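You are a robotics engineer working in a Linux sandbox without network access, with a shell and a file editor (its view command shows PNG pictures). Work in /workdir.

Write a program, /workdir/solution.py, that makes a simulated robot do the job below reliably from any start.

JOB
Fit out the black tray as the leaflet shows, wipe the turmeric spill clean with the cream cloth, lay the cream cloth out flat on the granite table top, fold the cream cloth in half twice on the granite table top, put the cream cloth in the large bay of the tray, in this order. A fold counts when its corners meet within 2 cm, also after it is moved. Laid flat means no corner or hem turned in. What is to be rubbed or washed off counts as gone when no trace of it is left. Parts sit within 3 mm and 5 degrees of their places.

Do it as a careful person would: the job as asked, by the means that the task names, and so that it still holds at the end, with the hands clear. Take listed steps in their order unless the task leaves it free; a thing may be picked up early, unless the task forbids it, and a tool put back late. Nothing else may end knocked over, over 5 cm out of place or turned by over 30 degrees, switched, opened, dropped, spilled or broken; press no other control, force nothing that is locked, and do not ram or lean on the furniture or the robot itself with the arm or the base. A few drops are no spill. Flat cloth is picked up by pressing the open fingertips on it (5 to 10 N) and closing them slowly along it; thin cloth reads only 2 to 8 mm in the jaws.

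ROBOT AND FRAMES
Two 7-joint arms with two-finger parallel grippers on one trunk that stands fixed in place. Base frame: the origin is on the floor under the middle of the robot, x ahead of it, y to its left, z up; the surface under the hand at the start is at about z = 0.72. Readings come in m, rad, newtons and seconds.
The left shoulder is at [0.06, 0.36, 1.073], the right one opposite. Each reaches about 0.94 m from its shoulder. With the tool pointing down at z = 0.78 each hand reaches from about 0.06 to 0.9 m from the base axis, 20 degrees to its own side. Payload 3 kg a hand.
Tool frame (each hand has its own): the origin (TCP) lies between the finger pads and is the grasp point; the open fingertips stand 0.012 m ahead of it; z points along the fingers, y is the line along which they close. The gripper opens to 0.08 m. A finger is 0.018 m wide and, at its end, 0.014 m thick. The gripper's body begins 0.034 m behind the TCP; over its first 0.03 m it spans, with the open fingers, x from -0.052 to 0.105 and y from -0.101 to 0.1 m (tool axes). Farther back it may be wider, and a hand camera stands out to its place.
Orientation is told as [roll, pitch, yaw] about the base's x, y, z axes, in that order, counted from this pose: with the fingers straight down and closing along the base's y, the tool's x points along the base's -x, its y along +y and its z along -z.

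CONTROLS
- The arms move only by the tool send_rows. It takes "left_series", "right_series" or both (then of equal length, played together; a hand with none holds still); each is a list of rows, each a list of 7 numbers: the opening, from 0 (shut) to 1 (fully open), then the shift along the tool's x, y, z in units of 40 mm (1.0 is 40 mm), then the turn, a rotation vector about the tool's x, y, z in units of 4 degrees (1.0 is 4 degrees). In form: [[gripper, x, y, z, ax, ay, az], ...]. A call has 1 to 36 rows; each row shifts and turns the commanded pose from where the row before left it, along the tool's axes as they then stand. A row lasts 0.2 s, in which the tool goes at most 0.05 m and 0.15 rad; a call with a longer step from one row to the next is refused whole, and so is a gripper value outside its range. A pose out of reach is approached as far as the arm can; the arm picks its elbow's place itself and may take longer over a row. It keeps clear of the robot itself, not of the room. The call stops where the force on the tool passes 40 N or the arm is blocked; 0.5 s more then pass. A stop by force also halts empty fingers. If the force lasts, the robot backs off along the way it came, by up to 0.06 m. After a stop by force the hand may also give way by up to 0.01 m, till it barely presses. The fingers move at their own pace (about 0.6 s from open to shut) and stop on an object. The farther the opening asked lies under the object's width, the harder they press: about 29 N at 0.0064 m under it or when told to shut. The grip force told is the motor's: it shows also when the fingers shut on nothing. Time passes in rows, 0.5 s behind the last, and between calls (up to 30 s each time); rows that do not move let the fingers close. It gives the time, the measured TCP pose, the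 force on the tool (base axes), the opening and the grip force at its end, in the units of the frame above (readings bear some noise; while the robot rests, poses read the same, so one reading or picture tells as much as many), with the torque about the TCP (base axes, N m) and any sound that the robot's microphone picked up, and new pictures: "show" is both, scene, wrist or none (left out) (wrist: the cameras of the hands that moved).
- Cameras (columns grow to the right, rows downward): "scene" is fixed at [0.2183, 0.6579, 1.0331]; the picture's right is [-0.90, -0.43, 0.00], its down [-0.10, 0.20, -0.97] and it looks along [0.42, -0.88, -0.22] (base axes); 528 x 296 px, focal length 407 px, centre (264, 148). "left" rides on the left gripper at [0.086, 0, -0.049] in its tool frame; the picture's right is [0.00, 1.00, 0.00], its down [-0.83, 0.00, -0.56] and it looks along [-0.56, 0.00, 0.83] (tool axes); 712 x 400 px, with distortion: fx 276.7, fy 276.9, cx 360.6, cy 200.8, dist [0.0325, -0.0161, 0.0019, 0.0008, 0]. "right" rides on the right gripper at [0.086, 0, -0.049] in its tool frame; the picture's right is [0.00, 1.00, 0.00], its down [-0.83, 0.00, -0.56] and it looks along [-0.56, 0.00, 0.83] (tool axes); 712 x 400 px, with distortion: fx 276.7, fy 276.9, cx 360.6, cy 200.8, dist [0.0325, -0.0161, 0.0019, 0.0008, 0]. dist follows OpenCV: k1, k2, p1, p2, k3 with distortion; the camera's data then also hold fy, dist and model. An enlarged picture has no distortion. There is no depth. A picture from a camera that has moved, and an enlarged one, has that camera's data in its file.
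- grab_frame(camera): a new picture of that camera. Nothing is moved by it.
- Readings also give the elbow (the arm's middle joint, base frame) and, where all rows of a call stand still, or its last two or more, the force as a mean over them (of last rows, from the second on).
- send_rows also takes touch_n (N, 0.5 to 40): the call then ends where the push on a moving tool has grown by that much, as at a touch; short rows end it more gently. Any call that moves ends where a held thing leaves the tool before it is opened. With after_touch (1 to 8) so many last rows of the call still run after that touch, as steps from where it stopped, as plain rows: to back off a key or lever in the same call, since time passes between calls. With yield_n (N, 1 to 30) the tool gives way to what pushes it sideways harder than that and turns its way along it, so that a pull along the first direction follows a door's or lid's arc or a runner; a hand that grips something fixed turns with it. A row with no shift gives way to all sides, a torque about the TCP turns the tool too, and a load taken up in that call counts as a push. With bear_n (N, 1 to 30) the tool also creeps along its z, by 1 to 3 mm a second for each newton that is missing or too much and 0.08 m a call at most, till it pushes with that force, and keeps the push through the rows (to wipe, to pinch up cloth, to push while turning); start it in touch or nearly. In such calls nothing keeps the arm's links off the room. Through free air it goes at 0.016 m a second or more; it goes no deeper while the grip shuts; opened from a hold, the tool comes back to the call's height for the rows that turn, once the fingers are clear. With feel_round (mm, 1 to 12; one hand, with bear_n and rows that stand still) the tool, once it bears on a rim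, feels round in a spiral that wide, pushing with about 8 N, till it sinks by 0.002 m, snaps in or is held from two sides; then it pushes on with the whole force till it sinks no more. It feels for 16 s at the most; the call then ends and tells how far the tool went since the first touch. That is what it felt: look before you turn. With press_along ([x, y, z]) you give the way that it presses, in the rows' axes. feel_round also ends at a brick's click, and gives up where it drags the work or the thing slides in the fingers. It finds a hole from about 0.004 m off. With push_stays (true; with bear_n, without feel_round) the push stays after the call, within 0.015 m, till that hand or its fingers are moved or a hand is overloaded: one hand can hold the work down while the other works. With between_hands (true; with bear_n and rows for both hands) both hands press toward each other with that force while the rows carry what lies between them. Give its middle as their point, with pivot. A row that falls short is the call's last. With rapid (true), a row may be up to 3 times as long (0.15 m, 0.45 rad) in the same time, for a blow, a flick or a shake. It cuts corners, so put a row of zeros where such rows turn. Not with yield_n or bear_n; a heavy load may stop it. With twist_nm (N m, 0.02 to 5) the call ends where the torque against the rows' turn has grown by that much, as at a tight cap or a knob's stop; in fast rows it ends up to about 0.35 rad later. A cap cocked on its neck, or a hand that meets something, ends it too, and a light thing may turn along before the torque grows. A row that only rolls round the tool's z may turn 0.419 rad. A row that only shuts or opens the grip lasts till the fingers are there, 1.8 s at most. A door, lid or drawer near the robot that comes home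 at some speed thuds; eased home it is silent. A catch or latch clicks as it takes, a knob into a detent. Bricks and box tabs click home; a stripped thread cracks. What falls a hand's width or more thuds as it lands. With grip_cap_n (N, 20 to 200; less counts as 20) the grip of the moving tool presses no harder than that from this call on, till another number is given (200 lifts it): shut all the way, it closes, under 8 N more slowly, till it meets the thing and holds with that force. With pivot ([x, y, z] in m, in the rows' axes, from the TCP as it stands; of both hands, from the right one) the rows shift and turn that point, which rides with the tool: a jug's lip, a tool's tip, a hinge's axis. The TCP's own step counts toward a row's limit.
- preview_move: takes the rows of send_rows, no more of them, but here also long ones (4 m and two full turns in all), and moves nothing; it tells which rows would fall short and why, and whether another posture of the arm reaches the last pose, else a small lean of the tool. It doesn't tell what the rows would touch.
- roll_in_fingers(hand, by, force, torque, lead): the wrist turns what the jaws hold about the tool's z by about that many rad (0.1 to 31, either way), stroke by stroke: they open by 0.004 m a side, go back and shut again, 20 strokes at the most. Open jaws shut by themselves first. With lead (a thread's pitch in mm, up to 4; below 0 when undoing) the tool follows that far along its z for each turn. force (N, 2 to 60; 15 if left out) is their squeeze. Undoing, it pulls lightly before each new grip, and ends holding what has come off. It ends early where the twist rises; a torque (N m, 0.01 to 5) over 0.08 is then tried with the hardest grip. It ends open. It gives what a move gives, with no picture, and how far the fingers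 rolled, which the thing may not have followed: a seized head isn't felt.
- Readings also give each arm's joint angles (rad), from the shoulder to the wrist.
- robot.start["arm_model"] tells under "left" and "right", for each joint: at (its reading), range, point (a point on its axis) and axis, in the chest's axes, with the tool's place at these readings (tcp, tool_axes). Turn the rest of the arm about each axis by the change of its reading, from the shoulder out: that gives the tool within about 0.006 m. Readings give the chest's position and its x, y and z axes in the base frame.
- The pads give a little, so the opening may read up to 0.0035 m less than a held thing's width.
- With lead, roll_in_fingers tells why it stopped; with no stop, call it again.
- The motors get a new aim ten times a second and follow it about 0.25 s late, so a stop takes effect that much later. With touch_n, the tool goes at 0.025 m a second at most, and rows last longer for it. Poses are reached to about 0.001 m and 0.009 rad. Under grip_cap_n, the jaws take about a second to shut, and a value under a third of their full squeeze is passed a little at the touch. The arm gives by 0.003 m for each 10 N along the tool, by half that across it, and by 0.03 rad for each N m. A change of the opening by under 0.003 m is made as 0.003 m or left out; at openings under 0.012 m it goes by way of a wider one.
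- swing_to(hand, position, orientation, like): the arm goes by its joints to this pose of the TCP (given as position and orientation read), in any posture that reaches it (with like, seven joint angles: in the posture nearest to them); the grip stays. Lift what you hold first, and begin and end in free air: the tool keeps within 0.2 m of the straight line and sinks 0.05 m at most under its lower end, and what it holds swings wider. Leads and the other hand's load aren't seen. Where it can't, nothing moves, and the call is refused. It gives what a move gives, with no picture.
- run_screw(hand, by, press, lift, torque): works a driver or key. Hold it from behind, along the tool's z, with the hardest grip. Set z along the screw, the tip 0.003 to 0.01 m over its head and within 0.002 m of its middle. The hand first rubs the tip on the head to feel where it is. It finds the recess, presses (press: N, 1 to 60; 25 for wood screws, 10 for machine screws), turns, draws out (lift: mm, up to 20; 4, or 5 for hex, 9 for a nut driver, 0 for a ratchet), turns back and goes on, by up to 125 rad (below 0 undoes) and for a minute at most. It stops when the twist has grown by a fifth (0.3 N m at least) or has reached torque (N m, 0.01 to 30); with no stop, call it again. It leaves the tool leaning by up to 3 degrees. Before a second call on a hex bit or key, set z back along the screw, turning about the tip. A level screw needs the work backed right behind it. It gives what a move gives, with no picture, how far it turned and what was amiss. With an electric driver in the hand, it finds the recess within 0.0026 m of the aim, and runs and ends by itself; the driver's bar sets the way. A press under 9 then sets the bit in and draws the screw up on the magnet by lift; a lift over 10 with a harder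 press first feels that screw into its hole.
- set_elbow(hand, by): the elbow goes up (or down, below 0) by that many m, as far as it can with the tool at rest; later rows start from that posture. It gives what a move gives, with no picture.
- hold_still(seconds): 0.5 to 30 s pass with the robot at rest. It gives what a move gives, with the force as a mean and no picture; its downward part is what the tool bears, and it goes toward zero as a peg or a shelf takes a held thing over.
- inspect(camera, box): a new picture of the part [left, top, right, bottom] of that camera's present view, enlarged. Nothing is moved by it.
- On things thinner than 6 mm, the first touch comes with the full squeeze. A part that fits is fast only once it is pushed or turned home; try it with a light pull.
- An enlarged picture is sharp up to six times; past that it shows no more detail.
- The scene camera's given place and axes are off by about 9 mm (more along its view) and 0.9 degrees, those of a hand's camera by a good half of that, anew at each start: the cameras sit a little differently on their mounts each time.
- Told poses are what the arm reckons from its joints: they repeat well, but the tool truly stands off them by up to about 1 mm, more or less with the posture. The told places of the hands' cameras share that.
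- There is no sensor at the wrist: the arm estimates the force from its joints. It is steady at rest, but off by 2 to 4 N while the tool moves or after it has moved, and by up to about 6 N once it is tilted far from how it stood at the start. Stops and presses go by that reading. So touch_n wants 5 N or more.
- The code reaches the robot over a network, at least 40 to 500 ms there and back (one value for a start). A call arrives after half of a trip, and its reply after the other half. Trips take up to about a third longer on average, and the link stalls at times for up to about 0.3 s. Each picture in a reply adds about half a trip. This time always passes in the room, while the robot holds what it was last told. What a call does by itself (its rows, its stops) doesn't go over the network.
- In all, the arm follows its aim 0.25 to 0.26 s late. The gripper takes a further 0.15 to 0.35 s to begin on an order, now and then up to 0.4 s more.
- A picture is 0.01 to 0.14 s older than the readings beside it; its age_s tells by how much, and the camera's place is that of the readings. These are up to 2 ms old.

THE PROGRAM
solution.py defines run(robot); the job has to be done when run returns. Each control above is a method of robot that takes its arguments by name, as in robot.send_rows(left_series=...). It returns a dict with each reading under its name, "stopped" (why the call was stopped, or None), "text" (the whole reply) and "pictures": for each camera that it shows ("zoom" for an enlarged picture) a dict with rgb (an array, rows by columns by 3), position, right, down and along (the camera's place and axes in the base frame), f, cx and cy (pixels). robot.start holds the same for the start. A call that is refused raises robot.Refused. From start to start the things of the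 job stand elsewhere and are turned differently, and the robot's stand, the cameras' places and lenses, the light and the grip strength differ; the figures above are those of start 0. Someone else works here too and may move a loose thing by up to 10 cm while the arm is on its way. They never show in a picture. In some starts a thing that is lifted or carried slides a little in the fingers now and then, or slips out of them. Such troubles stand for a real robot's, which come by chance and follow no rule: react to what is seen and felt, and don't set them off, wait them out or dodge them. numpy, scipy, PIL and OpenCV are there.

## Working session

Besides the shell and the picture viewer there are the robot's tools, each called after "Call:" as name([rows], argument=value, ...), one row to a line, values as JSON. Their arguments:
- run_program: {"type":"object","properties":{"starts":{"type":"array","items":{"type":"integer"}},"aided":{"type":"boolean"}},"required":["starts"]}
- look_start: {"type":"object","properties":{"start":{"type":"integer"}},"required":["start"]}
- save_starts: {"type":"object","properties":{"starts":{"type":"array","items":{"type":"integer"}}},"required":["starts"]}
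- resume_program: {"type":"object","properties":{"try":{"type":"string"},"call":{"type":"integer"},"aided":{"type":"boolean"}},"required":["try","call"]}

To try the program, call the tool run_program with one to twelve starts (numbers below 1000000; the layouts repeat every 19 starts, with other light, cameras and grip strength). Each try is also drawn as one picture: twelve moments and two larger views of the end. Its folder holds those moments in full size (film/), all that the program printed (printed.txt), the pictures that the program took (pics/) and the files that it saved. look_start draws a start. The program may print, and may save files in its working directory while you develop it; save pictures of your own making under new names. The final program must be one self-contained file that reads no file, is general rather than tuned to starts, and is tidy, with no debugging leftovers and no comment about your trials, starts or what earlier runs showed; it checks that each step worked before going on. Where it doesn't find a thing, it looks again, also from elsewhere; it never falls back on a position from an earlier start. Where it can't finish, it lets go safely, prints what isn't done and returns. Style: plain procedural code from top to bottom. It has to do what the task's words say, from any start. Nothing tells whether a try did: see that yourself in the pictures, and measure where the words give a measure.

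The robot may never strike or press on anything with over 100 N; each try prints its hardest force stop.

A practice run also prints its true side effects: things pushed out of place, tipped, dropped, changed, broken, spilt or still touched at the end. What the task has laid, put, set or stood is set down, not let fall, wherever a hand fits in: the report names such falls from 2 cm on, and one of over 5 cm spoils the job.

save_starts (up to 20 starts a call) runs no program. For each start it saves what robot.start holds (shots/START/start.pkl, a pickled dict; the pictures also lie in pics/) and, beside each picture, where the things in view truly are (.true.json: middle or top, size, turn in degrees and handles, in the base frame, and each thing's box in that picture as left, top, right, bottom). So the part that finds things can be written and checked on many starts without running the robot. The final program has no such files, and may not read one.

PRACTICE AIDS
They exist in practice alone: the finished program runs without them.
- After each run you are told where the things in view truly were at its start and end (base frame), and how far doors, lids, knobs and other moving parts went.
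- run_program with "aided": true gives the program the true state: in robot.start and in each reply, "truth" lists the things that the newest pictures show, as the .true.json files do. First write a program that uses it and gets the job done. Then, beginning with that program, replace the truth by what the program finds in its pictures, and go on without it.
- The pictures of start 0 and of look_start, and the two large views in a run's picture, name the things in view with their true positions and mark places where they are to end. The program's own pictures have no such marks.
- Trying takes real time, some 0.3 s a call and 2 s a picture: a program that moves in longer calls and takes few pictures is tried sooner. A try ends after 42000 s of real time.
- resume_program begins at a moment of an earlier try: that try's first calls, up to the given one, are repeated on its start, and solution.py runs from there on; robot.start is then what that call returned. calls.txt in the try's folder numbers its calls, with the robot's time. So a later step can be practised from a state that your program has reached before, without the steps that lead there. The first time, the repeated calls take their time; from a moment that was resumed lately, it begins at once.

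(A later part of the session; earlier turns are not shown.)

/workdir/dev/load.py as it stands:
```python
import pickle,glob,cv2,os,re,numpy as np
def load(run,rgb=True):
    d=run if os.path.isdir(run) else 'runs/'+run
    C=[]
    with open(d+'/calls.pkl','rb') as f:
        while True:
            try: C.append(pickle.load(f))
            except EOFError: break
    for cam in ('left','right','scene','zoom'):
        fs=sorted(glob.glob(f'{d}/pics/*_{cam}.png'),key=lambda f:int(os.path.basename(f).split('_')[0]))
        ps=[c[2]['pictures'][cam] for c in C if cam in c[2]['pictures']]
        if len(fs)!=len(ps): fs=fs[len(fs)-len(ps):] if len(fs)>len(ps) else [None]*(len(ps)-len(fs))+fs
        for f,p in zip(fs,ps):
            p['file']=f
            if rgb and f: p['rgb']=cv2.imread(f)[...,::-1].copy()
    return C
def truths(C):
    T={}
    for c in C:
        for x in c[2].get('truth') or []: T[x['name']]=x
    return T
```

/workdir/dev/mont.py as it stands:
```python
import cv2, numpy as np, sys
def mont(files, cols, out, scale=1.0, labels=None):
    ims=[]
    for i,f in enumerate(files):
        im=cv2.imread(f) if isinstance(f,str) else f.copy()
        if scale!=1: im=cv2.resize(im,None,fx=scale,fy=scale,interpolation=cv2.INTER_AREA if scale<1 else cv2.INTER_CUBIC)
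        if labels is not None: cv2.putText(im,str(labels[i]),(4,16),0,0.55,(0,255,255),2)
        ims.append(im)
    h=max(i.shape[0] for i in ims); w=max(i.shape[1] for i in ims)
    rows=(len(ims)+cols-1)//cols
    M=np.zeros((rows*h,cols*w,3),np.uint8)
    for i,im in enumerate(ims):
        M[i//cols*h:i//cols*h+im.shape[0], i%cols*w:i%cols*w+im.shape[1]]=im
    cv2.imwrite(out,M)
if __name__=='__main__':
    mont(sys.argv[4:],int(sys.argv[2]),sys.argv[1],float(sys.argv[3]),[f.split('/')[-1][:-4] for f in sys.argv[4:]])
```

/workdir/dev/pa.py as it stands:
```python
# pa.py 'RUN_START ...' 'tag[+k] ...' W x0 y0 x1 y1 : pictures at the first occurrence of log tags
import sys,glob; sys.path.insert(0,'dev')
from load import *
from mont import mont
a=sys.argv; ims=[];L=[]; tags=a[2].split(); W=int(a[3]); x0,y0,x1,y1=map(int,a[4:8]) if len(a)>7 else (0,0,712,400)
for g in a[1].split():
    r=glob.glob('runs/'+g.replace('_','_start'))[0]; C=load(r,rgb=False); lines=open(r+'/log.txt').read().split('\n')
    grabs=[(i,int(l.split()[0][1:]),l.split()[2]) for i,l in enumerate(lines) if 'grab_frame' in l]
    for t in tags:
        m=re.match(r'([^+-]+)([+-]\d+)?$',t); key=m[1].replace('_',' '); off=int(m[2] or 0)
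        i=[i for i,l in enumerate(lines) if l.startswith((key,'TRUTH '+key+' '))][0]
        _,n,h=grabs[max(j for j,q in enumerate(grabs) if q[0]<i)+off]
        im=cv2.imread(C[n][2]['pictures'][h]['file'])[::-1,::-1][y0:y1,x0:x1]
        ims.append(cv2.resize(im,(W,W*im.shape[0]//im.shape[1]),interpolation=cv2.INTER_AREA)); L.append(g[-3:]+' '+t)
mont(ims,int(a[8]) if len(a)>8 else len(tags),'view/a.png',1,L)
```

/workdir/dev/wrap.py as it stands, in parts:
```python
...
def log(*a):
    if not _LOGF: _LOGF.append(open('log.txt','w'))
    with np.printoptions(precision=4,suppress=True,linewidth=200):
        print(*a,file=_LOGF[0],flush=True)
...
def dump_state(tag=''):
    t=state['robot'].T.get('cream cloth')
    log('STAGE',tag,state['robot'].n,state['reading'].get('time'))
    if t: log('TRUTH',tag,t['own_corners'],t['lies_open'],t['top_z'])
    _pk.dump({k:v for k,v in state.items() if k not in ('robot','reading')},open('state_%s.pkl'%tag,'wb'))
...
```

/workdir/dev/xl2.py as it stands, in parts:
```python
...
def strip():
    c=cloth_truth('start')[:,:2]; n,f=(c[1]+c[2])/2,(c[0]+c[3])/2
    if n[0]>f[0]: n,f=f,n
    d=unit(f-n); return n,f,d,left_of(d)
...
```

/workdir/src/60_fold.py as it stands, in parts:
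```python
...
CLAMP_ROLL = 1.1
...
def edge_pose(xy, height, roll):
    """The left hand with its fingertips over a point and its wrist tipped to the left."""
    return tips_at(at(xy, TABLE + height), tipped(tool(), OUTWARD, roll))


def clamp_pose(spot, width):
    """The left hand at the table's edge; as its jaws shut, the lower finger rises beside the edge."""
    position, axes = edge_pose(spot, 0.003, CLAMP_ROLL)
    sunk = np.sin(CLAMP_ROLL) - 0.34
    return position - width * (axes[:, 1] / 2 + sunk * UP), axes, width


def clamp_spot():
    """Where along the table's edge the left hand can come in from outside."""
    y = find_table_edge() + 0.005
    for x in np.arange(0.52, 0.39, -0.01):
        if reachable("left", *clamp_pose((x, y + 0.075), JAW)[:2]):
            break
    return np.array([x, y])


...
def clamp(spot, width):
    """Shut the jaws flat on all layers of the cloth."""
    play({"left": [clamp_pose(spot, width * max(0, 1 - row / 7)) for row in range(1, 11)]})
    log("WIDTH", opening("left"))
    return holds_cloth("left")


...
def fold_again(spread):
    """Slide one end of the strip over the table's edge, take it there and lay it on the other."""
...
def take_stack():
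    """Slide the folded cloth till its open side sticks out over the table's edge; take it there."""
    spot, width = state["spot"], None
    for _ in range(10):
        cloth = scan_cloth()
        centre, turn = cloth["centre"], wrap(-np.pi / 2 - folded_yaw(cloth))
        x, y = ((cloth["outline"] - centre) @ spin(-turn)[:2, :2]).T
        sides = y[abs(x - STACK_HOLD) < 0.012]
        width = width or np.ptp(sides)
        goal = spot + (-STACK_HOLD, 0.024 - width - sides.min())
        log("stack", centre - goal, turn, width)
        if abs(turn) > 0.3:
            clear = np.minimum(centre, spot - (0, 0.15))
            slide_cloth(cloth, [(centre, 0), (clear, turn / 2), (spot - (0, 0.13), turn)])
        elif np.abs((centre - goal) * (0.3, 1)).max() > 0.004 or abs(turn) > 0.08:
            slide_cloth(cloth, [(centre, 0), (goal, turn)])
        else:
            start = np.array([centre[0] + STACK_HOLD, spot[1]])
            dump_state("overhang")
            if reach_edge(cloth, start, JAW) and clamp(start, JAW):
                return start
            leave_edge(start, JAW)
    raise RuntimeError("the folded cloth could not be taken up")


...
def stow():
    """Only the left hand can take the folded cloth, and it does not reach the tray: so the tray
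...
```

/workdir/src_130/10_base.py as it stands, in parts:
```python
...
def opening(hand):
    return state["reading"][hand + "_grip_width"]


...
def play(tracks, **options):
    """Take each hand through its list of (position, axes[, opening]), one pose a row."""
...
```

```bash
cd /workdir; python3 dev/f2.py 130 132 133 134 135; python3 dev/sm.py 135; ls runs | tail -50 | tr '\n' ' '; df -h . | tail -1
```

```text
130_470 2 e   2.0  -1.0 dw   3 ds   0.2 dr 1.0 dsy  -2.0 stow d  -6.0   6.5
130_471 2 e -12.5   2.0 dw -13 ds  -4.5 dr 3.5 dsy   4.0 stow d  -6.5   4.0
130_475 2 e   8.5  -6.0 dw  -1 ds  -3.0 dr 8.0 dsy   1.5 stow d  -8.0   6.0
130_477 2 e   0.0   0.5 dw  -1 ds  -0.5 dr 4.5 dsy   0.2 stow d  -7.5   6.5
130_482 2 e   2.0  -0.5 dw   1 ds  -0.2 dr 2.5 dsy   0.5 stow d  -4.5   6.0
130_491 2 e   2.0  -1.5 dw  -3 ds  -2.5 dr 3.5 dsy   0.0 stow d  -8.0   6.0
130_492 2 e   1.0  -4.0 dw  -1 ds  -1.5 dr 3.5 dsy   1.2 stow d  -3.5   5.5
130_493 2 e   3.5  -0.5 dw  -2 ds  -1.0 dr 2.0 dsy   1.0 stow d  -4.0   4.0
130_494 2 e   6.0  -2.0 dw  -1 ds  -0.2 dr 1.5 dsy   1.8 stow d  -7.0   6.0
130_495 2 e  -0.5  -1.0 dw  -7 ds  -4.0 dr 3.0 dsy  -0.2 stow d  -7.0   5.5
130_497 2 e  -1.5  -1.5 dw  -1 ds  -1.8 dr 3.0 dsy   1.0 stow d  -5.5   5.5
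130_498 2 e   3.5   0.5 dw  -5 ds   3.8 dr 2.5 dsy  -1.2 stow d  -5.5   8.5
132_505 2 e   0.0  -1.5 dw  -2 ds  -1.5 dr 2.0 dsy   0.5 stow d  -5.0   7.0
132_509 2 e   0.5  -2.5 dw  -3 ds  -2.8 dr 3.5 dsy   0.8 stow d  -4.5   4.5
132_510 2 e   0.5   1.0 dw  -3 ds  -4.0 dr 4.0 dsy   0.5 stow d  -6.0   7.0
135_516 2 e   2.5  -7.5 dw  -2 ds  -2.5 dr 1.5 dsy   0.0 stow d  -5.0   5.5
135_517 2 e   3.0  -4.0 dw  -3 ds  -3.5 dr 3.0 dsy   0.5 stow d   2.0  29.0
135_518 2 e   1.0   1.0 dw  -1 ds  -7.8 dr 3.0 dsy   0.2 stow d  -3.0   3.0
135_519 2 e   6.0  -5.5 dw  -1 ds   0.0 dr 3.5 dsy   0.8 stow d  -3.5   4.0
135_520 2 e   1.0   0.0 dw  -4 ds  -4.8 dr 2.5 dsy   0.5 stow d  -7.0   8.5
135_521 3 e  19.5 -13.5 dw   3 ds   3.5 dr 5.5 dsy   1.2 
135_522 2 e   9.0  -1.0 dw  -2 ds  -2.0 dr 0.5 dsy   2.2 stow d  -2.0   3.0
135_523 0 e   3.5  -4.0 dw  -6 ds   0.8 dr 6.5 dsy  -1.2 
135_524 2 e   5.5  -5.5 dw  -1 ds  -3.0 dr 2.0 dsy   0.8 stow d  -5.5   3.5
135_525 2 e   0.5  -1.5 dw   0 ds  -1.2 dr 2.5 dsy   0.8 stow d  -5.5   5.5
135_526 2 e  13.0 -14.0 dw  -2 ds  -0.8 dr 8.0 dsy   1.8 stow d  -8.0   3.0
135_527 2 e   7.5  -7.5 dw  -3 ds  -1.5 dr 4.5 dsy  -0.8 stow d  -4.5   4.0
516 | grasp3 st3 wipe2 | flat(5) q2 0.99 | L3,-1 R2,-3 =11 | f2=10 | END=11 | scr -1,0
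517 | grasp3 st3 wipe2 | flat(5) q2 1.0 | L2,-1 R3,1 =11 | f2=7 | END=55 | scr 0,1
518 | grasp7 st3 wipe1 | flat(5) q2 0.98 | L1,-1 R12,-3 =12 | f2=12 | END=12 | scr 1,0 | slip3
519 | grasp4 st3 wipe2 | flat(5) q2 1.0 | L4,-2 R1,-2 =12 | f2=12 | END=6 | scr 0,1
520 | grasp3 st3 wipe1 | flat(5) q2 0.98 | L1,1 R3,0 =12 | f2=5 | END=16 | scr 0,0
521 | grasp3 st3 wipe1 | flat(5) q2 1.0 | L0,-4 R2,-2 =11 | flat(12) q3 1.0 | L8,-5 R-3,-3 =15 | f2=25 | SystemError: time cap | scr 1,-1 | slip1
522 | grasp4 st3 wipe1 | flat(5) q2 0.99 | L3,-2 R4,2 =11 | f2=11 | END=10 | scr 0,0
523 | grasp5 st3 wipe1 | flat(5) q2 1.0 | L2,-1 R1,-4 =9 | f2=78 | flat(15) q0 1.0 | L-12,-7 R2,7 =17 | f2=23 | flat(12) q0 0.99 | L-6,1 R2,2 =12 | f2=14 | SystemError: time cap | SystemError: time cap | scr 0,0 | slip2
524 | grasp5 st3 wipe1 | flat(5) q2 0.99 | L3,-3 R4,-3 =13 | f2=12 | END=7 | scr -1,1
525 | grasp4 st3 wipe1 | flat(5) q2 1.0 | L4,-2 R4,-3 =12 | f2=7 | END=12 | scr -1,-1
526 | grasp6 st3 wipe1 | flat(5) q2 1.0 | L6,-3 R4,-5 =12 | f2=23 | END=17 | scr -1,1 | slip1
527 | grasp6 st3 wipe1 | flat(5) q2 1.0 | L1,-1 R1,-2 =10 | f2=14 | END=10 | scr 1,0
129_start477 129_start482 129_start491 129_start492 129_start493 129_start494 129_start495 129_start497 129_start498 130_start470 130_start471 130_start475 130_start477 130_start482 130_start491 130_start492 130_start493 130_start494 130_start495 130_start497 130_start498 131_start504 131_start505 131_start506 131_start507 131_start508 131_start509 131_start510 131_start511 131_start512 131_start513 131_start514 131_start515 132_start505 132_start509 132_start510 133_start509 134_start509 135_start516 135_start517 135_start518 135_start519 135_start520 135_start521 135_start522 135_start523 135_start524 135_start525 135_start526 135_start527 /dev/vda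        252G  7.7G   74G  10% /
```

```bash
cd /workdir; for r in 135_start523 135_start526 130_start475 135_start525 135_start522 135_start516 135_start527; do echo == $r; n=$(grep -n '^drawn' runs/$r/log.txt | head -1 | cut -d: -f1); sed -n "$((n-11)),$((n+5))p" runs/$r/log.txt | cut -c1-230; grep '^edge' runs/$r/log.txt | tail -1; done
```

```text
== 135_start523
  #202 grab_frame left ([[0.369, 0.399, 0.721], [0.37, 0.395, 0.728], [0.372, 0.75, 0.731], [0.37, 0.749, 0.714]], 0.53) SPILL
strip [ 0.0042 -0.0028] 0.003843947592962582 0.35397077616050565
  #203 417.4 send_  L [0.4361, 0.7856, 0.82] [-1.098, 0.0, 0.004] F[-0.5, -1.3, 0.5] w0.0601 R [0.3931, 0.2437, 0.9183] [-0.002, 0.402, -0.007] F[-1.0, -1.2, -0.3] w0.0799 
  #204 grab_frame left ([[0.369, 0.399, 0.721], [0.37, 0.395, 0.728], [0.372, 0.75, 0.731], [0.37, 0.749, 0.714]], 0.53) SPILL
unmoved [0, 0]
  #205 419.2 send_  L [0.4354, 0.7858, 0.7224] [-1.099, 0.0, -0.007] F[0.2, -1.6, 0.6] w0.0601 
  #206 421.0 send_  L [0.4356, 0.7298, 0.722] [-1.1, 0.0, 0.004] F[-1.1, -2.2, 0.8] w0.0601 
  #207 grab_frame right ([[0.369, 0.399, 0.721], [0.37, 0.395, 0.728], [0.372, 0.75, 0.731], [0.37, 0.749, 0.714]], 0.53) SPILL
  #208 424.3 send_  L [0.4362, 0.7436, 0.7303] [-1.101, 0.0, -0.002] F[-0.2, -2.7, 5.7] w0.0026 
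WIDTH 0.0026
  #209 grab_frame right ([[0.37, 0.406, 0.721], [0.37, 0.402, 0.728], [0.374, 0.762, 0.731], [0.376, 0.762, 0.725]], 0.52) SPILL
drawn 0.006999999999999999
  #210 429.1 send_  R [0.3818, -0.4403, 0.9901] [0.005, 0.005, 0.003] F[-0.6, 0.7, -0.7] w0.0799 
  #211 434.9 send_  L [0.4373, 0.4237, 0.7583] [0.606, -0.002, 0.005] F[0.8, 0.2, -0.5] w0.0026 
  #212 grab_frame left ([[0.37, 0.406, 0.721], [0.37, 0.402, 0.725], [0.386, 0.396, 0.743], [0.383, 0.404, 0.757]], 0.26) SPILL
TRUTH arc [[0.37, 0.406, 0.721], [0.37, 0.402, 0.725], [0.386, 0.396, 0.743], [0.383, 0.404, 0.757]] 0.26 0.771
  #213 437.2 send_  L [0.4374, 0.4237, 0.7584] [0.602, -0.003, 0.005] F[0.4, 0.4, -1.1] w0.0248 
edge 0.728 0.90326977
== 135_start526
  #225 grab_frame left ([[0.441, 0.353, 0.721], [0.445, 0.349, 0.731], [0.444, 0.705, 0.728], [0.438, 0.704, 0.71]], 0.51) SPILL
strip [0.0006 0.0004] -0.005849540312104828 0.3533105468937272
  #226 426.5 send_  L [0.5082, 0.7362, 0.819] [-1.101, 0.002, 0.002] F[-1.4, 2.5, 1.4] w0.06 R [0.4686, 0.1989, 0.9183] [-0.004, 0.4, -0.004] F[-2.9, 0.4, -0.2] w0.08 
  #227 grab_frame left ([[0.441, 0.353, 0.721], [0.445, 0.349, 0.731], [0.444, 0.705, 0.728], [0.438, 0.704, 0.71]], 0.51) SPILL
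unmoved [0, 0]
  #228 428.0 send_  L [0.5095, 0.7365, 0.7235] [-1.101, 0.0, 0.0] F[-0.6, 2.5, 1.6] w0.06 
  #229 429.6 send_  L [0.5081, 0.6807, 0.7219] [-1.1, 0.0, 0.0] F[-0.2, 2.5, 0.1] w0.06 
  #230 grab_frame right ([[0.441, 0.353, 0.721], [0.445, 0.349, 0.731], [0.444, 0.705, 0.728], [0.438, 0.704, 0.71]], 0.51) SPILL
  #231 432.4 send_  L [0.509, 0.6939, 0.7292] [-1.103, 0.0, -0.007] F[-2.2, 1.8, 4.6] w0.0032 
WIDTH 0.0032
  #232 grab_frame right ([[0.442, 0.361, 0.721], [0.446, 0.357, 0.731], [0.444, 0.714, 0.733], [0.451, 0.718, 0.728]], 0.5) SPILL
drawn 0.008
  #233 436.7 send_  R [0.3799, -0.4387, 0.991] [0.002, 0.0, 0.002] F[-3.3, -0.3, -0.8] w0.08 
  #234 442.3 send_  L [0.5195, 0.3808, 0.7584] [0.609, 0.002, 0.003] F[-0.2, -1.9, -1.1] w0.0028 
  #235 grab_frame left ([[0.442, 0.362, 0.721], [0.445, 0.358, 0.729], [0.473, 0.348, 0.74], [0.469, 0.353, 0.76]], 0.26) SPILL
TRUTH arc [[0.442, 0.362, 0.721], [0.445, 0.358, 0.729], [0.473, 0.348, 0.74], [0.469, 0.353, 0.76]] 0.26 0.79
  #236 444.3 send_  L [0.5195, 0.3811, 0.7586] [0.607, 0.002, 0.004] F[0.0, -2.0, -0.6] w0.0248 
edge 0.679 0.9302985
== 130_start475
  #176 grab_frame left ([[0.457, 0.198, 0.721], [0.46, 0.197, 0.732], [0.454, 0.549, 0.733], [0.451, 0.55, 0.714]], 0.52) SPILL
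strip [ 0.0028 -0.0031] -0.009229636901757488 0.3538457793550676
  #177 358.9 send_  L [0.5196, 0.5879, 0.8189] [-1.101, 0.002, 0.002] F[-0.8, -4.5, -4.0] w0.0599 R [0.4801, 0.0455, 0.9213] [0.0, 0.401, 0.0] F[-1.4, 0.1, 1.0] w0.0799  stops so far: 1, the hardest at 40 N
  #178 grab_frame left ([[0.457, 0.198, 0.721], [0.46, 0.197, 0.732], [0.454, 0.549, 0.733], [0.451, 0.55, 0.714]], 0.52) SPILL
unmoved [0, 0]
  #179 360.5 send_  L [0.5195, 0.586, 0.7224] [-1.101, 0.0, -0.002] F[-1.9, -2.8, -3.3] w0.0599  stops so far: 1, the hardest at 40 N
  #180 362.1 send_  L [0.5194, 0.5327, 0.7222] [-1.1, 0.0, 0.0] F[-3.0, -3.3, -3.9] w0.0599  stops so far: 1, the hardest at 40 N
  #181 grab_frame right ([[0.457, 0.198, 0.721], [0.46, 0.197, 0.732], [0.454, 0.549, 0.733], [0.451, 0.55, 0.714]], 0.52) SPILL
  #182 365.1 send_  L [0.5194, 0.5455, 0.7285] [-1.103, 0.002, 0.0] F[-0.7, -4.4, -2.2] w0.0029  stops so far: 1, the hardest at 40 N
WIDTH 0.0029
  #183 grab_frame right ([[0.457, 0.207, 0.721], [0.46, 0.205, 0.732], [0.456, 0.563, 0.734], [0.461, 0.565, 0.721]], 0.52) SPILL
drawn 0.008
  #184 368.9 send_  R [0.3803, -0.4398, 0.989] [0.005, -0.002, 0.004] F[1.1, 1.2, 0.3] w0.0799  stops so far: 1, the hardest at 40 N
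  #185 374.6 send_  L [0.5274, 0.2306, 0.7602] [0.606, -0.005, 0.002] F[-0.2, -0.5, 0.3] w0.0029  stops so far: 1, the hardest at 40 N
  #186 grab_frame left ([[0.457, 0.207, 0.721], [0.46, 0.206, 0.731], [0.475, 0.202, 0.747], [0.472, 0.21, 0.764]], 0.27) SPILL
TRUTH arc [[0.457, 0.207, 0.721], [0.46, 0.206, 0.731], [0.475, 0.202, 0.747], [0.472, 0.21, 0.764]] 0.27 0.773
  #187 376.9 send_  L [0.5275, 0.2308, 0.7599] [0.604, -0.005, 0.002] F[-0.3, -0.9, 0.5] w0.0248  stops so far: 1, the hardest at 40 N
edge 0.53 0.87263393
== 135_start525
  #192 grab_frame left ([[0.453, 0.299, 0.721], [0.457, 0.296, 0.731], [0.456, 0.65, 0.732], [0.453, 0.651, 0.714]], 0.52) SPILL
strip [ 0.0001 -0.0012] 0.0028182560246916566 0.35372204546322406
  #193 427.8 send_  L [0.521, 0.6875, 0.819] [-1.099, 0.0, 0.002] F[2.2, -2.8, -0.2] w0.0597 R [0.4764, 0.1473, 0.9196] [-0.002, 0.398, 0.0] F[1.5, -0.1, 0.4] w0.0801 
  #194 grab_frame left ([[0.453, 0.299, 0.721], [0.457, 0.296, 0.731], [0.456, 0.65, 0.732], [0.453, 0.651, 0.714]], 0.52) SPILL
unmoved [0, 0]
  #195 429.9 send_  L [0.521, 0.686, 0.7226] [-1.103, -0.002, -0.002] F[4.2, -2.9, 1.8] w0.0597 
  #196 431.8 send_  L [0.5208, 0.6322, 0.7222] [-1.101, 0.0, -0.002] F[2.9, -1.3, 1.2] w0.0597 
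  #197 grab_frame right ([[0.453, 0.299, 0.721], [0.457, 0.296, 0.731], [0.456, 0.65, 0.732], [0.453, 0.651, 0.714]], 0.52) SPILL
  #198 435.2 send_  L [0.5215, 0.6456, 0.7294] [-1.103, -0.002, 0.005] F[2.9, -3.9, 4.7] w0.003 
WIDTH 0.003
  #199 grab_frame right ([[0.454, 0.302, 0.721], [0.458, 0.299, 0.731], [0.456, 0.655, 0.732], [0.455, 0.657, 0.724]], 0.52) SPILL
drawn 0.0025000000000000022
  #200 439.7 send_  R [0.3799, -0.4391, 0.99] [0.001, 0.0, 0.002] F[2.5, -0.8, 0.4] w0.0801 
  #201 445.5 send_  L [0.5231, 0.3187, 0.7577] [0.604, 0.002, -0.001] F[0.8, 0.9, 1.4] w0.0027 
  #202 grab_frame left ([[0.454, 0.302, 0.721], [0.457, 0.299, 0.726], [0.465, 0.299, 0.74], [0.462, 0.302, 0.744]], 0.26) SPILL
TRUTH arc [[0.454, 0.302, 0.721], [0.457, 0.299, 0.726], [0.465, 0.299, 0.74], [0.462, 0.302, 0.744]] 0.26 0.769
  #203 448.0 send_  L [0.5228, 0.3188, 0.7575] [0.604, 0.002, -0.001] F[0.5, 0.9, 1.6] w0.0246 
edge 0.6300000000000001 0.9148487
== 135_start522
  #190 grab_frame left ([[0.446, 0.349, 0.721], [0.449, 0.352, 0.731], [0.449, 0.702, 0.72], [0.446, 0.702, 0.713]], 0.5) SPILL
strip [ 0.0029 -0.0004] -0.0043013148130812695 0.3521787739312373
  #191 358.9 send_  L [0.5112, 0.7383, 0.8197] [-1.103, 0.002, 0.0] F[-1.8, -1.2, -0.7] w0.0601 R [0.4703, 0.2011, 0.9202] [0.002, 0.401, 0.002] F[1.2, 1.7, -0.3] w0.0797 
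  #192 grab_frame left ([[0.446, 0.349, 0.721], [0.449, 0.352, 0.731], [0.449, 0.702, 0.72], [0.446, 0.702, 0.713]], 0.5) SPILL
unmoved [0, 0]
  #193 361.0 send_  L [0.5119, 0.7384, 0.7229] [-1.101, 0.002, 0.0] F[-1.6, -3.9, 0.7] w0.0601 
  #194 362.6 send_  L [0.5112, 0.683, 0.7219] [-1.101, 0.002, 0.0] F[-2.4, -0.2, 0.3] w0.0601 
  #195 grab_frame right ([[0.446, 0.349, 0.721], [0.449, 0.352, 0.731], [0.449, 0.702, 0.72], [0.446, 0.702, 0.713]], 0.5) SPILL
  #196 365.3 send_  L [0.5117, 0.6967, 0.729] [-1.099, -0.007, -0.002] F[-2.4, -3.8, 3.6] w0.0029 
WIDTH 0.0029
  #197 grab_frame right ([[0.447, 0.349, 0.721], [0.449, 0.352, 0.731], [0.449, 0.704, 0.727], [0.449, 0.707, 0.722]], 0.5) SPILL
drawn 0.0005000000000000004
  #198 369.6 send_  R [0.3785, -0.4397, 0.9906] [-0.002, 0.002, -0.005] F[0.3, 0.4, -0.5] w0.0797 
  #199 375.9 send_  L [0.5177, 0.3683, 0.7583] [0.604, 0.002, 0.0] F[-2.0, -1.5, 0.8] w0.0027 
  #200 grab_frame left ([[0.447, 0.349, 0.721], [0.448, 0.351, 0.727], [0.459, 0.351, 0.748], [0.464, 0.355, 0.752]], 0.26) SPILL
TRUTH arc [[0.447, 0.349, 0.721], [0.448, 0.351, 0.727], [0.459, 0.351, 0.748], [0.464, 0.355, 0.752]] 0.26 0.768
  #201 377.7 send_  L [0.5178, 0.3683, 0.7584] [0.604, 0.002, 0.0] F[-2.0, -1.5, 0.5] w0.0251 
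edge 0.681 0.9207548
== 135_start516
  #181 grab_frame left ([[0.457, 0.3, 0.722], [0.46, 0.298, 0.73], [0.459, 0.651, 0.733], [0.457, 0.65, 0.714]], 0.51) SPILL
strip [ 0.0013 -0.0007] 0.0035079852668467026 0.35422192676545244
  #182 351.0 send_  L [0.5215, 0.6872, 0.8206] [-1.096, 0.003, 0.005] F[-0.2, 2.2, 2.7] w0.0595 R [0.4785, 0.1474, 0.9193] [0.0, 0.398, 0.002] F[1.5, 0.3, -1.1] w0.0798 
  #183 grab_frame left ([[0.457, 0.3, 0.722], [0.46, 0.298, 0.73], [0.459, 0.651, 0.733], [0.457, 0.65, 0.714]], 0.51) SPILL
unmoved [0, 0]
  #184 352.6 send_  L [0.5228, 0.6872, 0.7223] [-1.103, -0.002, 0.001] F[1.4, 1.1, 2.8] w0.0595 
  #185 354.2 send_  L [0.5223, 0.6324, 0.7216] [-1.101, -0.002, 0.003] F[0.0, 1.8, 3.6] w0.0595 
  #186 grab_frame right ([[0.457, 0.3, 0.722], [0.46, 0.298, 0.73], [0.459, 0.651, 0.733], [0.457, 0.65, 0.714]], 0.51) SPILL
  #187 357.1 send_  L [0.523, 0.6445, 0.7305] [-1.099, 0.0, -0.005] F[0.4, 0.2, 5.7] w0.0029 
WIDTH 0.0029
  #188 grab_frame right ([[0.458, 0.301, 0.722], [0.46, 0.299, 0.73], [0.46, 0.657, 0.731], [0.461, 0.657, 0.724]], 0.51) SPILL
drawn 0.0015000000000000013
  #189 362.0 send_  R [0.3796, -0.4389, 0.991] [-0.002, -0.002, -0.007] F[1.2, -0.5, 0.7] w0.0798 
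  #190 367.7 send_  L [0.5263, 0.3176, 0.7579] [0.605, 0.003, 0.004] F[0.3, 0.6, -1.1] w0.0028 
  #191 grab_frame left ([[0.458, 0.302, 0.721], [0.459, 0.3, 0.727], [0.468, 0.295, 0.743], [0.468, 0.303, 0.757]], 0.26) SPILL
TRUTH arc [[0.458, 0.302, 0.721], [0.459, 0.3, 0.727], [0.468, 0.295, 0.743], [0.468, 0.303, 0.757]] 0.26 0.77
  #192 369.8 send_  L [0.5262, 0.3178, 0.758] [0.604, 0.003, 0.003] F[0.2, 0.4, -1.2] w0.0248 
edge 0.6300000000000001 0.9337533
== 135_start527
  #207 grab_frame left ([[0.369, 0.4, 0.721], [0.37, 0.399, 0.731], [0.368, 0.752, 0.709], [0.369, 0.752, 0.707]], 0.51) SPILL
strip [ 0.0041 -0.    ] -0.012600015236651885 0.3528706622059743
  #208 388.7 send_  L [0.4292, 0.787, 0.8191] [-1.098, 0.007, 0.003] F[1.7, -1.3, -0.1] w0.0599 R [0.3931, 0.2496, 0.9184] [-0.007, 0.4, -0.003] F[-0.1, 0.2, 0.3] w0.0799 
  #209 grab_frame left ([[0.369, 0.4, 0.721], [0.37, 0.399, 0.731], [0.368, 0.752, 0.709], [0.369, 0.752, 0.707]], 0.51) SPILL
unmoved [0, 0]
  #210 390.2 send_  L [0.4299, 0.7869, 0.7225] [-1.103, -0.006, 0.0] F[1.2, -0.6, -0.1] w0.0599 
  #211 391.9 send_  L [0.4296, 0.7322, 0.7217] [-1.101, 0.007, 0.002] F[1.6, -1.5, 0.3] w0.0599 
  #212 grab_frame right ([[0.369, 0.4, 0.721], [0.37, 0.399, 0.731], [0.368, 0.752, 0.709], [0.369, 0.752, 0.707]], 0.51) SPILL
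  #213 394.7 send_  L [0.4304, 0.7452, 0.7299] [-1.105, -0.004, -0.007] F[1.9, -1.1, 5.7] w0.0027 
WIDTH 0.0027
  #214 grab_frame right ([[0.368, 0.404, 0.721], [0.369, 0.403, 0.731], [0.368, 0.763, 0.73], [0.371, 0.761, 0.724]], 0.52) SPILL
drawn 0.004499999999999997
  #215 399.9 send_  R [0.3771, -0.4388, 0.9868] [0.005, 0.002, -0.006] F[-0.2, -0.4, -0.7] w0.0799 
  #216 405.6 send_  L [0.4365, 0.4246, 0.7579] [0.606, 0.0, 0.002] F[1.6, -0.5, -0.1] w0.0027 
  #217 grab_frame left ([[0.368, 0.405, 0.721], [0.368, 0.404, 0.728], [0.379, 0.4, 0.75], [0.381, 0.409, 0.757]], 0.25) SPILL
TRUTH arc [[0.368, 0.405, 0.721], [0.368, 0.404, 0.728], [0.379, 0.4, 0.75], [0.381, 0.409, 0.757]] 0.25 0.768
  #218 407.5 send_  L [0.4364, 0.425, 0.7578] [0.606, 0.0, 0.004] F[1.5, -1.0, -0.5] w0.0247 
edge 0.73 0.94004935
```

```bash
cd /workdir; cp -r src src_135; cat dev/sub.py; python3 - <<'E'
import sys; sys.path.insert(0,'dev')
from sub import *
f='src/60_fold.py'
s=open(f).read()
a=s.index('def clamp_pose'); b=s.index('def clamp_spot')
s=s[:a]+'''def clamp_pose(spot, width, sunk=0.55):
    """The left hand at the table's edge, its lower finger sunk beside it by a share of the opening."""
    position, axes = edge_pose(spot, 0.003 - sunk * width, CLAMP_ROLL)
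    return position - width / 2 * axes[:, 1], axes, width


'''+s[b:]
s=s.replace('''    """Shut the jaws flat on all layers of the cloth."""
    play({"left": [clamp_pose(spot, width * max(0, 1 - row / 7)) for row in range(1, 11)]})
''','''    """Lift all layers of the cloth on the lower finger, then shut the upper one flat on them."""
    play({"left": [clamp_pose(spot, width, sunk) for sunk in (0.4, 0.25, 0.1)]
          + [clamp_pose(spot, width * max(0, 1 - row / 7), 0) for row in range(1, 11)]})
''')
open(f,'w').write(s)
E
cat > /tmp/c.py <<'E'
if not fold_again(0.03): log('REJECTED')
dump_state('fold2')
stow()
dump_state('stowed')
E
python3 dev/res2.py '135_523:fold1 135_526:fold1 130_475:fold1 135_517:fold1 135_527:fold1 135_521:fold1' /tmp/c.py
```

```text
def sub(path,old,new):
    s=open(path).read()
    assert s.count(old)==1,(path,s.count(old),old[:60])
    open(path,'w').write(s.replace(old,new))
def redef(path,name,new):
    "replace a top-level function"
    import re
    s=open(path).read()
    m=re.search(r'^def %s\(.*?(?=^\S(?<!\)))'%name,s+'\nX',re.S|re.M)
    a=m.start(); m2=re.compile(r'\n\n\n(?=\S)|\n*\Z').search(s,a); 
    end=m2.start()
    new=new.strip('\n')
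    s=s[:a]+new+s[end:] if new else s[:a]+s[m2.end():]
    open(path,'w').write(s.rstrip('\n')+'\n')
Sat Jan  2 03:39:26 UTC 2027
135_start523 call 188 t 385.7
135_start526 call 211 t 398.1
130_start475 call 161 t 324.8
135_start517 call 171 t 367.1
135_start527 call 185 t 348.6
135_start521 call 162 t 306.8
```

Call:
resume_program(try="135_start523", call=188, aided=true)

```text
start 523: the program ran to its end; ended at 597 s after 110 calls; force stops 0; side effects: none; picture: runs/136_start523/film.png
truly, at the start (base frame, m): yellow rack middle [0.644, -0.092, 0.734], turned 133.0 degrees; white soap tub middle [0.616, 0.062, 0.742], turned -44.0 degrees; green scourer middle [0.769, 0.146, 0.73], turned 97.0 degrees; cream cloth middle [0.653, 0.419, 0.725], its own corners [[0.667, 0.45, 0.725], [0.451, 0.378, 0.724], [0.588, 0.46, 0.722], [0.858, 0.458, 0.721]], 57% lying open; turmeric spill middle [0.64, 0.05, 0.72], turned -90.0 degrees; granite table top top [0.7, 0.05, 0.72], turned -90.0 degrees; large bay of the tray top [0.652, -0.285, 0.724], turned -90.0 degrees; black tray middle [0.695, -0.285, 0.733], turned -90.0 degrees
truly, at the end (base frame, m): yellow rack middle [0.809, -0.252, 0.738], turned 90.0 degrees; white soap tub middle [0.809, -0.352, 0.746], turned -29.0 degrees; green scourer middle [0.81, -0.251, 0.762], turned -90.0 degrees; cream cloth middle [0.656, -0.29, 0.73], its own corners [[0.582, -0.356, 0.735], [0.579, -0.359, 0.729], [0.572, -0.361, 0.727], [0.579, -0.363, 0.725]], 26% lying open; granite table top top [0.7, 0.05, 0.72], turned -90.0 degrees; large bay of the tray top [0.651, -0.287, 0.724], turned -90.0 degrees; black tray middle [0.693, -0.287, 0.733], turned -90.0 degrees
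```

Call:
resume_program(try="135_start526", call=211, aided=true)

```text
start 526: the program ran to its end; ended at 578 s after 102 calls; force stops 0; side effects: none; picture: runs/137_start526/film.png
truly, at the start (base frame, m): yellow rack middle [0.587, 0.029, 0.734], turned -69.0 degrees; white soap tub middle [0.837, 0.151, 0.742], turned -99.0 degrees; green scourer middle [0.741, -0.135, 0.73], turned -85.0 degrees; cream cloth middle [0.656, 0.339, 0.725], its own corners [[0.664, 0.372, 0.725], [0.464, 0.264, 0.724], [0.585, 0.369, 0.722], [0.852, 0.411, 0.721]], 57% lying open; turmeric spill middle [0.64, 0.0, 0.72], turned -90.0 degrees; granite table top top [0.7, 0.0, 0.72], turned -90.0 degrees; large bay of the tray top [0.652, -0.335, 0.724], turned -90.0 degrees; black tray middle [0.695, -0.335, 0.733], turned -90.0 degrees
truly, at the end (base frame, m): yellow rack middle [0.81, -0.302, 0.738], turned -91.0 degrees; white soap tub middle [0.809, -0.403, 0.746], turned -28.0 degrees; green scourer middle [0.809, -0.302, 0.762], turned -90.0 degrees; cream cloth middle [0.656, -0.333, 0.729], its own corners [[0.58, -0.403, 0.729], [0.576, -0.402, 0.727], [0.57, -0.396, 0.727], [0.576, -0.405, 0.725]], 27% lying open; granite table top top [0.7, 0.0, 0.72], turned -90.0 degrees; large bay of the tray top [0.652, -0.337, 0.724], turned -91.0 degrees; black tray middle [0.694, -0.338, 0.733], turned -91.0 degrees
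```

Call:
resume_program(try="130_start475", call=161, aided=true)

```text
start 475: the program ran to its end; ended at 505 s after 101 calls; force stops 1, the hardest at 40 N; side effects: none; picture: runs/138_start475/film.png
truly, at the start (base frame, m): yellow rack middle [0.742, -0.272, 0.734], turned -100.0 degrees; white soap tub middle [0.706, -0.069, 0.742], turned -57.0 degrees; green scourer middle [0.601, -0.287, 0.73], turned 88.0 degrees; cream cloth middle [0.582, 0.195, 0.725], its own corners [[0.594, 0.227, 0.725], [0.382, 0.143, 0.724], [0.515, 0.233, 0.722], [0.785, 0.244, 0.721]], 57% lying open; turmeric spill middle [0.59, -0.15, 0.72], turned -90.0 degrees; granite table top top [0.65, -0.15, 0.72], turned -90.0 degrees; large bay of the tray top [0.602, -0.485, 0.724], turned -90.0 degrees; black tray middle [0.645, -0.485, 0.733], turned -90.0 degrees
truly, at the end (base frame, m): yellow rack middle [0.763, -0.449, 0.738], turned -90.0 degrees; white soap tub middle [0.764, -0.55, 0.746], turned -44.0 degrees; green scourer middle [0.765, -0.449, 0.762], turned 91.0 degrees; cream cloth middle [0.607, -0.486, 0.729], its own corners [[0.528, -0.554, 0.73], [0.528, -0.555, 0.728], [0.525, -0.555, 0.726], [0.531, -0.556, 0.725]], 27% lying open; granite table top top [0.65, -0.15, 0.72], turned -90.0 degrees; large bay of the tray top [0.605, -0.487, 0.724], turned -90.0 degrees; black tray middle [0.647, -0.487, 0.733], turned -90.0 degrees
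```

Call:
resume_program(try="135_start517", call=171, aided=true)

```text
start 517: the program ran to its end; ended at 586 s after 120 calls; force stops 0; side effects: none; picture: runs/139_start517/film.png
truly, at the start (base frame, m): yellow rack middle [0.673, -0.198, 0.734], turned -48.0 degrees; white soap tub middle [0.771, -0.067, 0.742], turned 74.0 degrees; green scourer middle [0.572, -0.03, 0.73], turned 109.0 degrees; cream cloth middle [0.604, 0.242, 0.725], its own corners [[0.595, 0.276, 0.725], [0.472, 0.083, 0.724], [0.528, 0.234, 0.722], [0.74, 0.4, 0.721]], 56% lying open; turmeric spill middle [0.59, -0.1, 0.72], turned -90.0 degrees; granite table top top [0.65, -0.1, 0.72], turned -90.0 degrees; large bay of the tray top [0.602, -0.435, 0.724], turned -90.0 degrees; black tray middle [0.645, -0.435, 0.733], turned -90.0 degrees
truly, at the end (base frame, m): yellow rack middle [0.764, -0.402, 0.738], turned -90.0 degrees; white soap tub middle [0.765, -0.501, 0.746], turned 104.0 degrees; green scourer middle [0.761, -0.399, 0.762], turned 90.0 degrees; cream cloth middle [0.606, -0.44, 0.729], its own corners [[0.528, -0.509, 0.732], [0.529, -0.511, 0.728], [0.527, -0.512, 0.727], [0.535, -0.512, 0.725]], 27% lying open; granite table top top [0.65, -0.1, 0.72], turned -90.0 degrees; large bay of the tray top [0.606, -0.439, 0.724], turned -90.0 degrees; black tray middle [0.648, -0.439, 0.733], turned -90.0 degrees
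```

```bash
cd /workdir; cat > dev/g.py <<'E'
# g.py RUN... : second fold and stow in resumed runs
import re,glob,sys,itertools,numpy as np
def cs(l): return np.array(eval(l[l.index('[['):l.index(']]')+2]))*1000
def gap(c): return round(max(np.linalg.norm(a-b) for a,b in itertools.combinations(c,2)))
for g in sys.argv[1:]:
  for d in sorted(glob.glob('runs/'+g+'*')):
    o=[d[5:].replace('start','')]; 
    for l in open(d+'/log.txt'):
        if l.startswith('drawn'): o.append('dr%.1f'%(1000*float(l.split()[1])))
        for t in ('fold2','overhang','held','in','stowed'):
            if l.startswith('TRUTH '+t+' ') and not o[-1].startswith(t):
                c=cs(l); e=(c[0]+c[1]-c[2]-c[3])/2
                o.append('%s=%d'%(t,gap(c))+('(%d,%d)'%tuple(e[:2].round()) if t in('fold2','stowed') else '')+(' z%d'%(c[:,2].min()-720) if t=='overhang' else ''))
        if l.startswith(('REJ','Runtime','System','Value','Key','Type','Index','Name')): o.append(l.strip()[:40])
    print(' '.join(o))
E
python3 dev/g.py 136 137 138 139; python3 dev/g.py 135 130
```

```text
136_523 dr1.0 fold2=16(-2,10) overhang=16 z-13 held=11 in=43 stowed=14(5,4)
137_526 dr-0.5 fold2=16(-7,8) overhang=18 z-9 held=15 in=29 stowed=12(5,-2)
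138_475 dr0.0 fold2=9(-4,4) overhang=14 z-14 held=10 in=30 stowed=6(0,1)
139_517 dr0.0 fold2=7(-4,2) overhang=17 z-24 held=13 in=26 stowed=10(-2,2)
135_516 dr1.5 fold2=10(-2,8) overhang=11 z-10 held=13 in=24 stowed=11(2,2)
135_517 dr3.0 fold2=7(-3,4) overhang=10 z-17 held=18 in=78 stowed=55(-25,-5)
135_518 dr3.0 fold2=12(-1,-1) overhang=14 z-6 held=16 in=21 stowed=12(-4,2)
135_519 dr3.5 fold2=12(-6,6) overhang=16 z-14 held=13 in=24 stowed=6(2,-2)
135_520 dr2.5 fold2=5(-1,0) overhang=9 z-16 held=21 in=66 stowed=16(-8,6)
135_521 dr5.5 fold2=25(-20,14) SystemError: time cap
135_522 dr0.5 fold2=11(-9,1) overhang=18 z-17 held=20 in=18 stowed=10(-2,-7)
135_523 dr7.0 fold2=78(-21,70) dr6.5 fold2=23(12,-9) dr6.5 fold2=14(4,-4) SystemError: time cap SystemError: time cap
135_524 dr2.0 fold2=12(-6,6) overhang=15 z-17 held=15 in=24 stowed=7(2,0)
135_525 dr2.5 fold2=7(0,2) overhang=9 z-14 held=10 in=21 stowed=12(-4,5)
135_526 dr8.0 fold2=23(-13,14) overhang=22 z-9 held=21 in=36 stowed=17(11,-5)
135_527 dr4.5 fold2=14(-8,8) overhang=14 z-13 held=12 in=28 stowed=10(4,-3)
130_470 dr1.0 fold2=7(-2,1) overhang=10 z-14 held=13 in=17 stowed=12(-6,4)
130_471 dr3.5 fold2=17(12,-2) overhang=18 z-6 held=23 in=62 stowed=27(-6,19)
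130_475 dr8.0 fold2=14(-8,6) overhang=20 z-19 held=13 in=25 stowed=8(0,0)
130_477 dr4.5 fold2=5(0,0) overhang=8 z-13 held=24 in=22 stowed=15(-7,8)
130_482 dr2.5 fold2=5(-2,0) overhang=7 z-14 held=13 in=68 stowed=11(-6,2)
130_491 dr3.5 fold2=6(-2,2) overhang=10 z-18 held=15 in=32 stowed=13(-4,6)
130_492 dr3.5 fold2=8(-1,4) overhang=11 z-10 held=10 in=23 stowed=8(-2,2)
130_493 dr2.0 fold2=8(-4,0) overhang=11 z-11 held=16 in=11 stowed=7(-4,0)
130_494 dr1.5 fold2=11(-6,2) overhang=24 z-28 held=14 in=17 stowed=10(-4,1)
130_495 dr3.0 fold2=7(0,1) overhang=7 z-11 held=12 in=53 stowed=12(-4,8)
130_497 dr3.0 fold2=7(2,2) overhang=8 z-9 held=10 in=32 stowed=12(-4,7)
130_498 dr2.5 fold2=13(-4,0) overhang=17 z-22 held=18 in=46 stowed=18(-9,2)
```

```bash
cd /workdir; grep -h '^TRUTH \(held\|in\|stowed\)' runs/13[6-9]*/log.txt runs/135_start517/log.txt runs/135_start520/log.txt runs/130_start482/log.txt| cut -c1-150; python3 dev/pa.py '136_523 139_517 135_517 135_520' 'arc held in' 420 0 0 712 400 3
```

```text
TRUTH held [[0.374, 0.762, 0.722], [0.372, 0.761, 0.722], [0.364, 0.758, 0.719], [0.368, 0.762, 0.729]] 0.27 0.743
TRUTH in [[0.485, -0.033, 0.783], [0.481, -0.054, 0.768], [0.473, -0.061, 0.76], [0.48, -0.067, 0.757]] 0.25 0.783
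TRUTH stowed [[0.582, -0.356, 0.735], [0.579, -0.359, 0.729], [0.572, -0.361, 0.727], [0.579, -0.363, 0.725]] 0.26 0.751
TRUTH held [[0.454, 0.708, 0.726], [0.45, 0.705, 0.726], [0.443, 0.698, 0.723], [0.45, 0.705, 0.727]] 0.28 0.742
TRUTH in [[0.481, -0.043, 0.775], [0.48, -0.053, 0.761], [0.471, -0.049, 0.755], [0.477, -0.061, 0.753]] 0.25 0.777
TRUTH stowed [[0.58, -0.403, 0.729], [0.576, -0.402, 0.727], [0.57, -0.396, 0.727], [0.576, -0.405, 0.725]] 0.27 0.749
TRUTH held [[0.461, 0.563, 0.723], [0.459, 0.56, 0.723], [0.455, 0.557, 0.723], [0.463, 0.56, 0.729]] 0.26 0.744
TRUTH in [[0.479, -0.044, 0.779], [0.479, -0.053, 0.768], [0.472, -0.052, 0.764], [0.48, -0.061, 0.754]] 0.23 0.783
TRUTH stowed [[0.528, -0.554, 0.73], [0.528, -0.555, 0.728], [0.525, -0.555, 0.726], [0.531, -0.556, 0.725]] 0.27 0.749
TRUTH held [[0.461, 0.618, 0.72], [0.461, 0.617, 0.724], [0.458, 0.613, 0.723], [0.463, 0.615, 0.732]] 0.27 0.744
TRUTH in [[0.477, -0.048, 0.778], [0.48, -0.057, 0.771], [0.475, -0.057, 0.769], [0.482, -0.064, 0.758]] 0.23 0.782
TRUTH stowed [[0.528, -0.509, 0.732], [0.529, -0.511, 0.728], [0.527, -0.512, 0.727], [0.535, -0.512, 0.725]] 0.27 0.749
TRUTH held [[0.461, 0.618, 0.722], [0.462, 0.617, 0.73], [0.457, 0.615, 0.728], [0.463, 0.616, 0.74]] 0.26 0.747
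TRUTH in [[0.479, -0.05, 0.778], [0.483, -0.06, 0.772], [0.477, -0.061, 0.769], [0.537, -0.059, 0.726]] 0.23 0.781
TRUTH stowed [[0.531, -0.508, 0.735], [0.535, -0.509, 0.728], [0.532, -0.511, 0.725], [0.584, -0.496, 0.725]] 0.25 0.754
TRUTH held [[0.456, 0.668, 0.721], [0.457, 0.665, 0.73], [0.459, 0.667, 0.732], [0.464, 0.667, 0.74]] 0.26 0.746
TRUTH in [[0.478, -0.053, 0.778], [0.476, -0.062, 0.767], [0.477, -0.066, 0.769], [0.516, -0.065, 0.726]] 0.23 0.783
TRUTH stowed [[0.526, -0.459, 0.728], [0.528, -0.46, 0.727], [0.531, -0.465, 0.726], [0.54, -0.466, 0.725]] 0.26 0.749
TRUTH held [[0.458, 0.669, 0.718], [0.458, 0.668, 0.726], [0.457, 0.666, 0.727], [0.462, 0.669, 0.73]] 0.25 0.743
TRUTH in [[0.481, -0.052, 0.783], [0.482, -0.062, 0.766], [0.479, -0.064, 0.763], [0.518, -0.063, 0.727]] 0.23 0.788
TRUTH stowed [[0.525, -0.457, 0.729], [0.527, -0.456, 0.727], [0.528, -0.458, 0.726], [0.535, -0.46, 0.725]] 0.27 0.749
```

View /workdir/view/a.png

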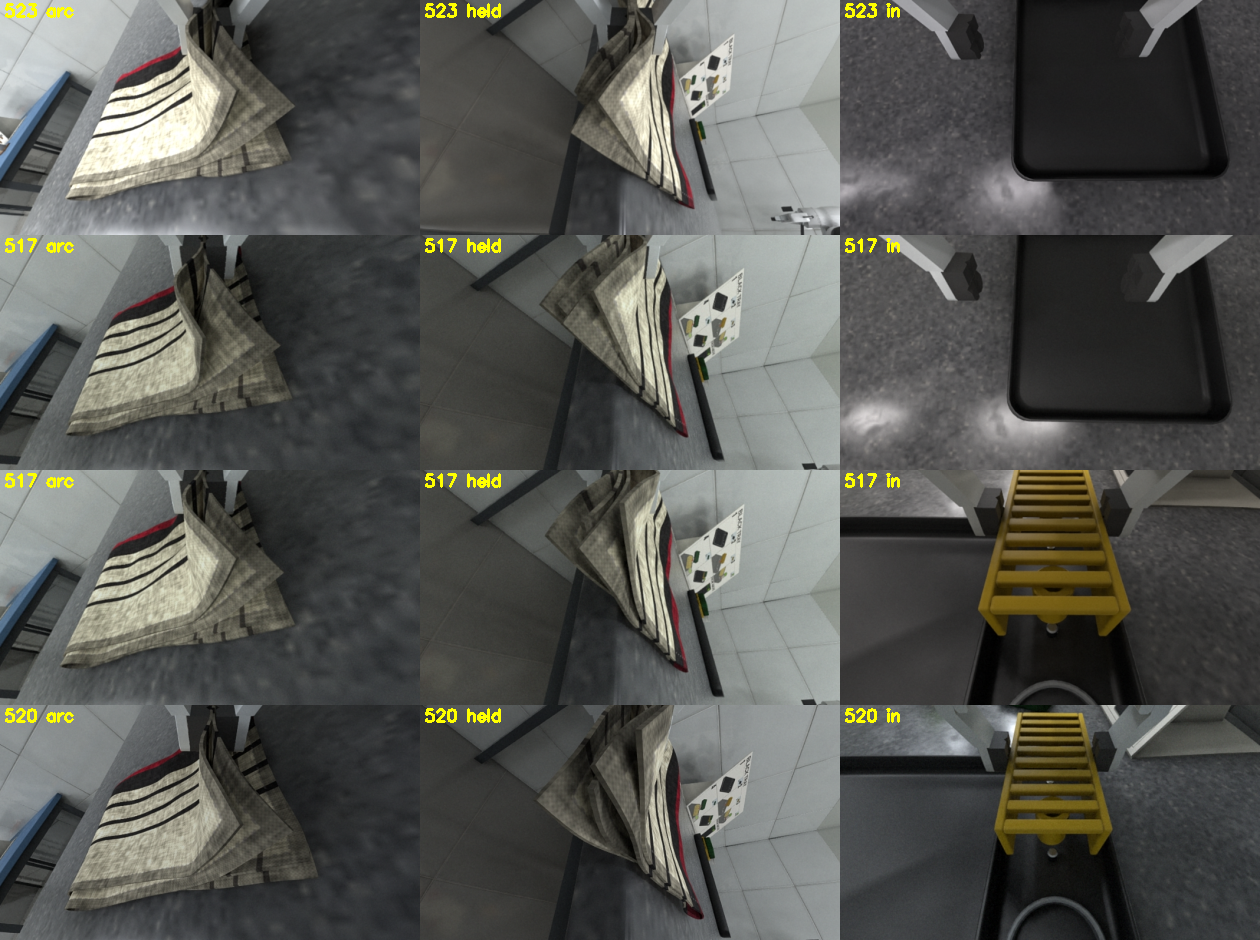

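```bash
cd /workdir; grep -n '^TRUTH \(flat\|rel1\|s \|fold1\)\|^spread\|^size\|^beyond' runs/135_start521/log.txt | head -12| cut -c1-170; python3 dev/pa.py '135_521' 'rel1 fold1 size spread_1' 620 0 0 712 400 2
```

```text
243:TRUTH flat [[0.433, -0.075, 0.721], [0.706, -0.083, 0.722], [0.711, 0.27, 0.721], [0.433, 0.273, 0.722]] 1.0 0.728
269:TRUTH rel1 [[0.451, -0.078, 0.721], [0.493, -0.083, 0.739], [0.513, 0.274, 0.724], [0.453, 0.276, 0.722]] 0.52 0.744
271:beyond left 1
273:beyond right 1
276:TRUTH s [[0.456, -0.079, 0.721], [0.458, -0.081, 0.729], [0.413, 0.264, 0.732], [0.413, 0.268, 0.722]] 0.52 0.737
278:TRUTH fold1 [[0.456, -0.079, 0.721], [0.458, -0.081, 0.729], [0.413, 0.264, 0.732], [0.413, 0.268, 0.722]] 0.52 0.737
281:size [ -7. -12.  -3.   8.]
284:spread 1 [31 31] 21.9 0.26 0.26
440:TRUTH flat [[0.709, -0.1, 0.724], [0.434, -0.087, 0.723], [0.447, 0.264, 0.721], [0.724, 0.239, 0.721]] 1.0 0.734
466:TRUTH rel1 [[0.452, -0.094, 0.733], [0.453, -0.091, 0.722], [0.463, 0.265, 0.721], [0.476, 0.26, 0.737]] 0.53 0.737
468:beyond left 1
470:beyond right -1
```

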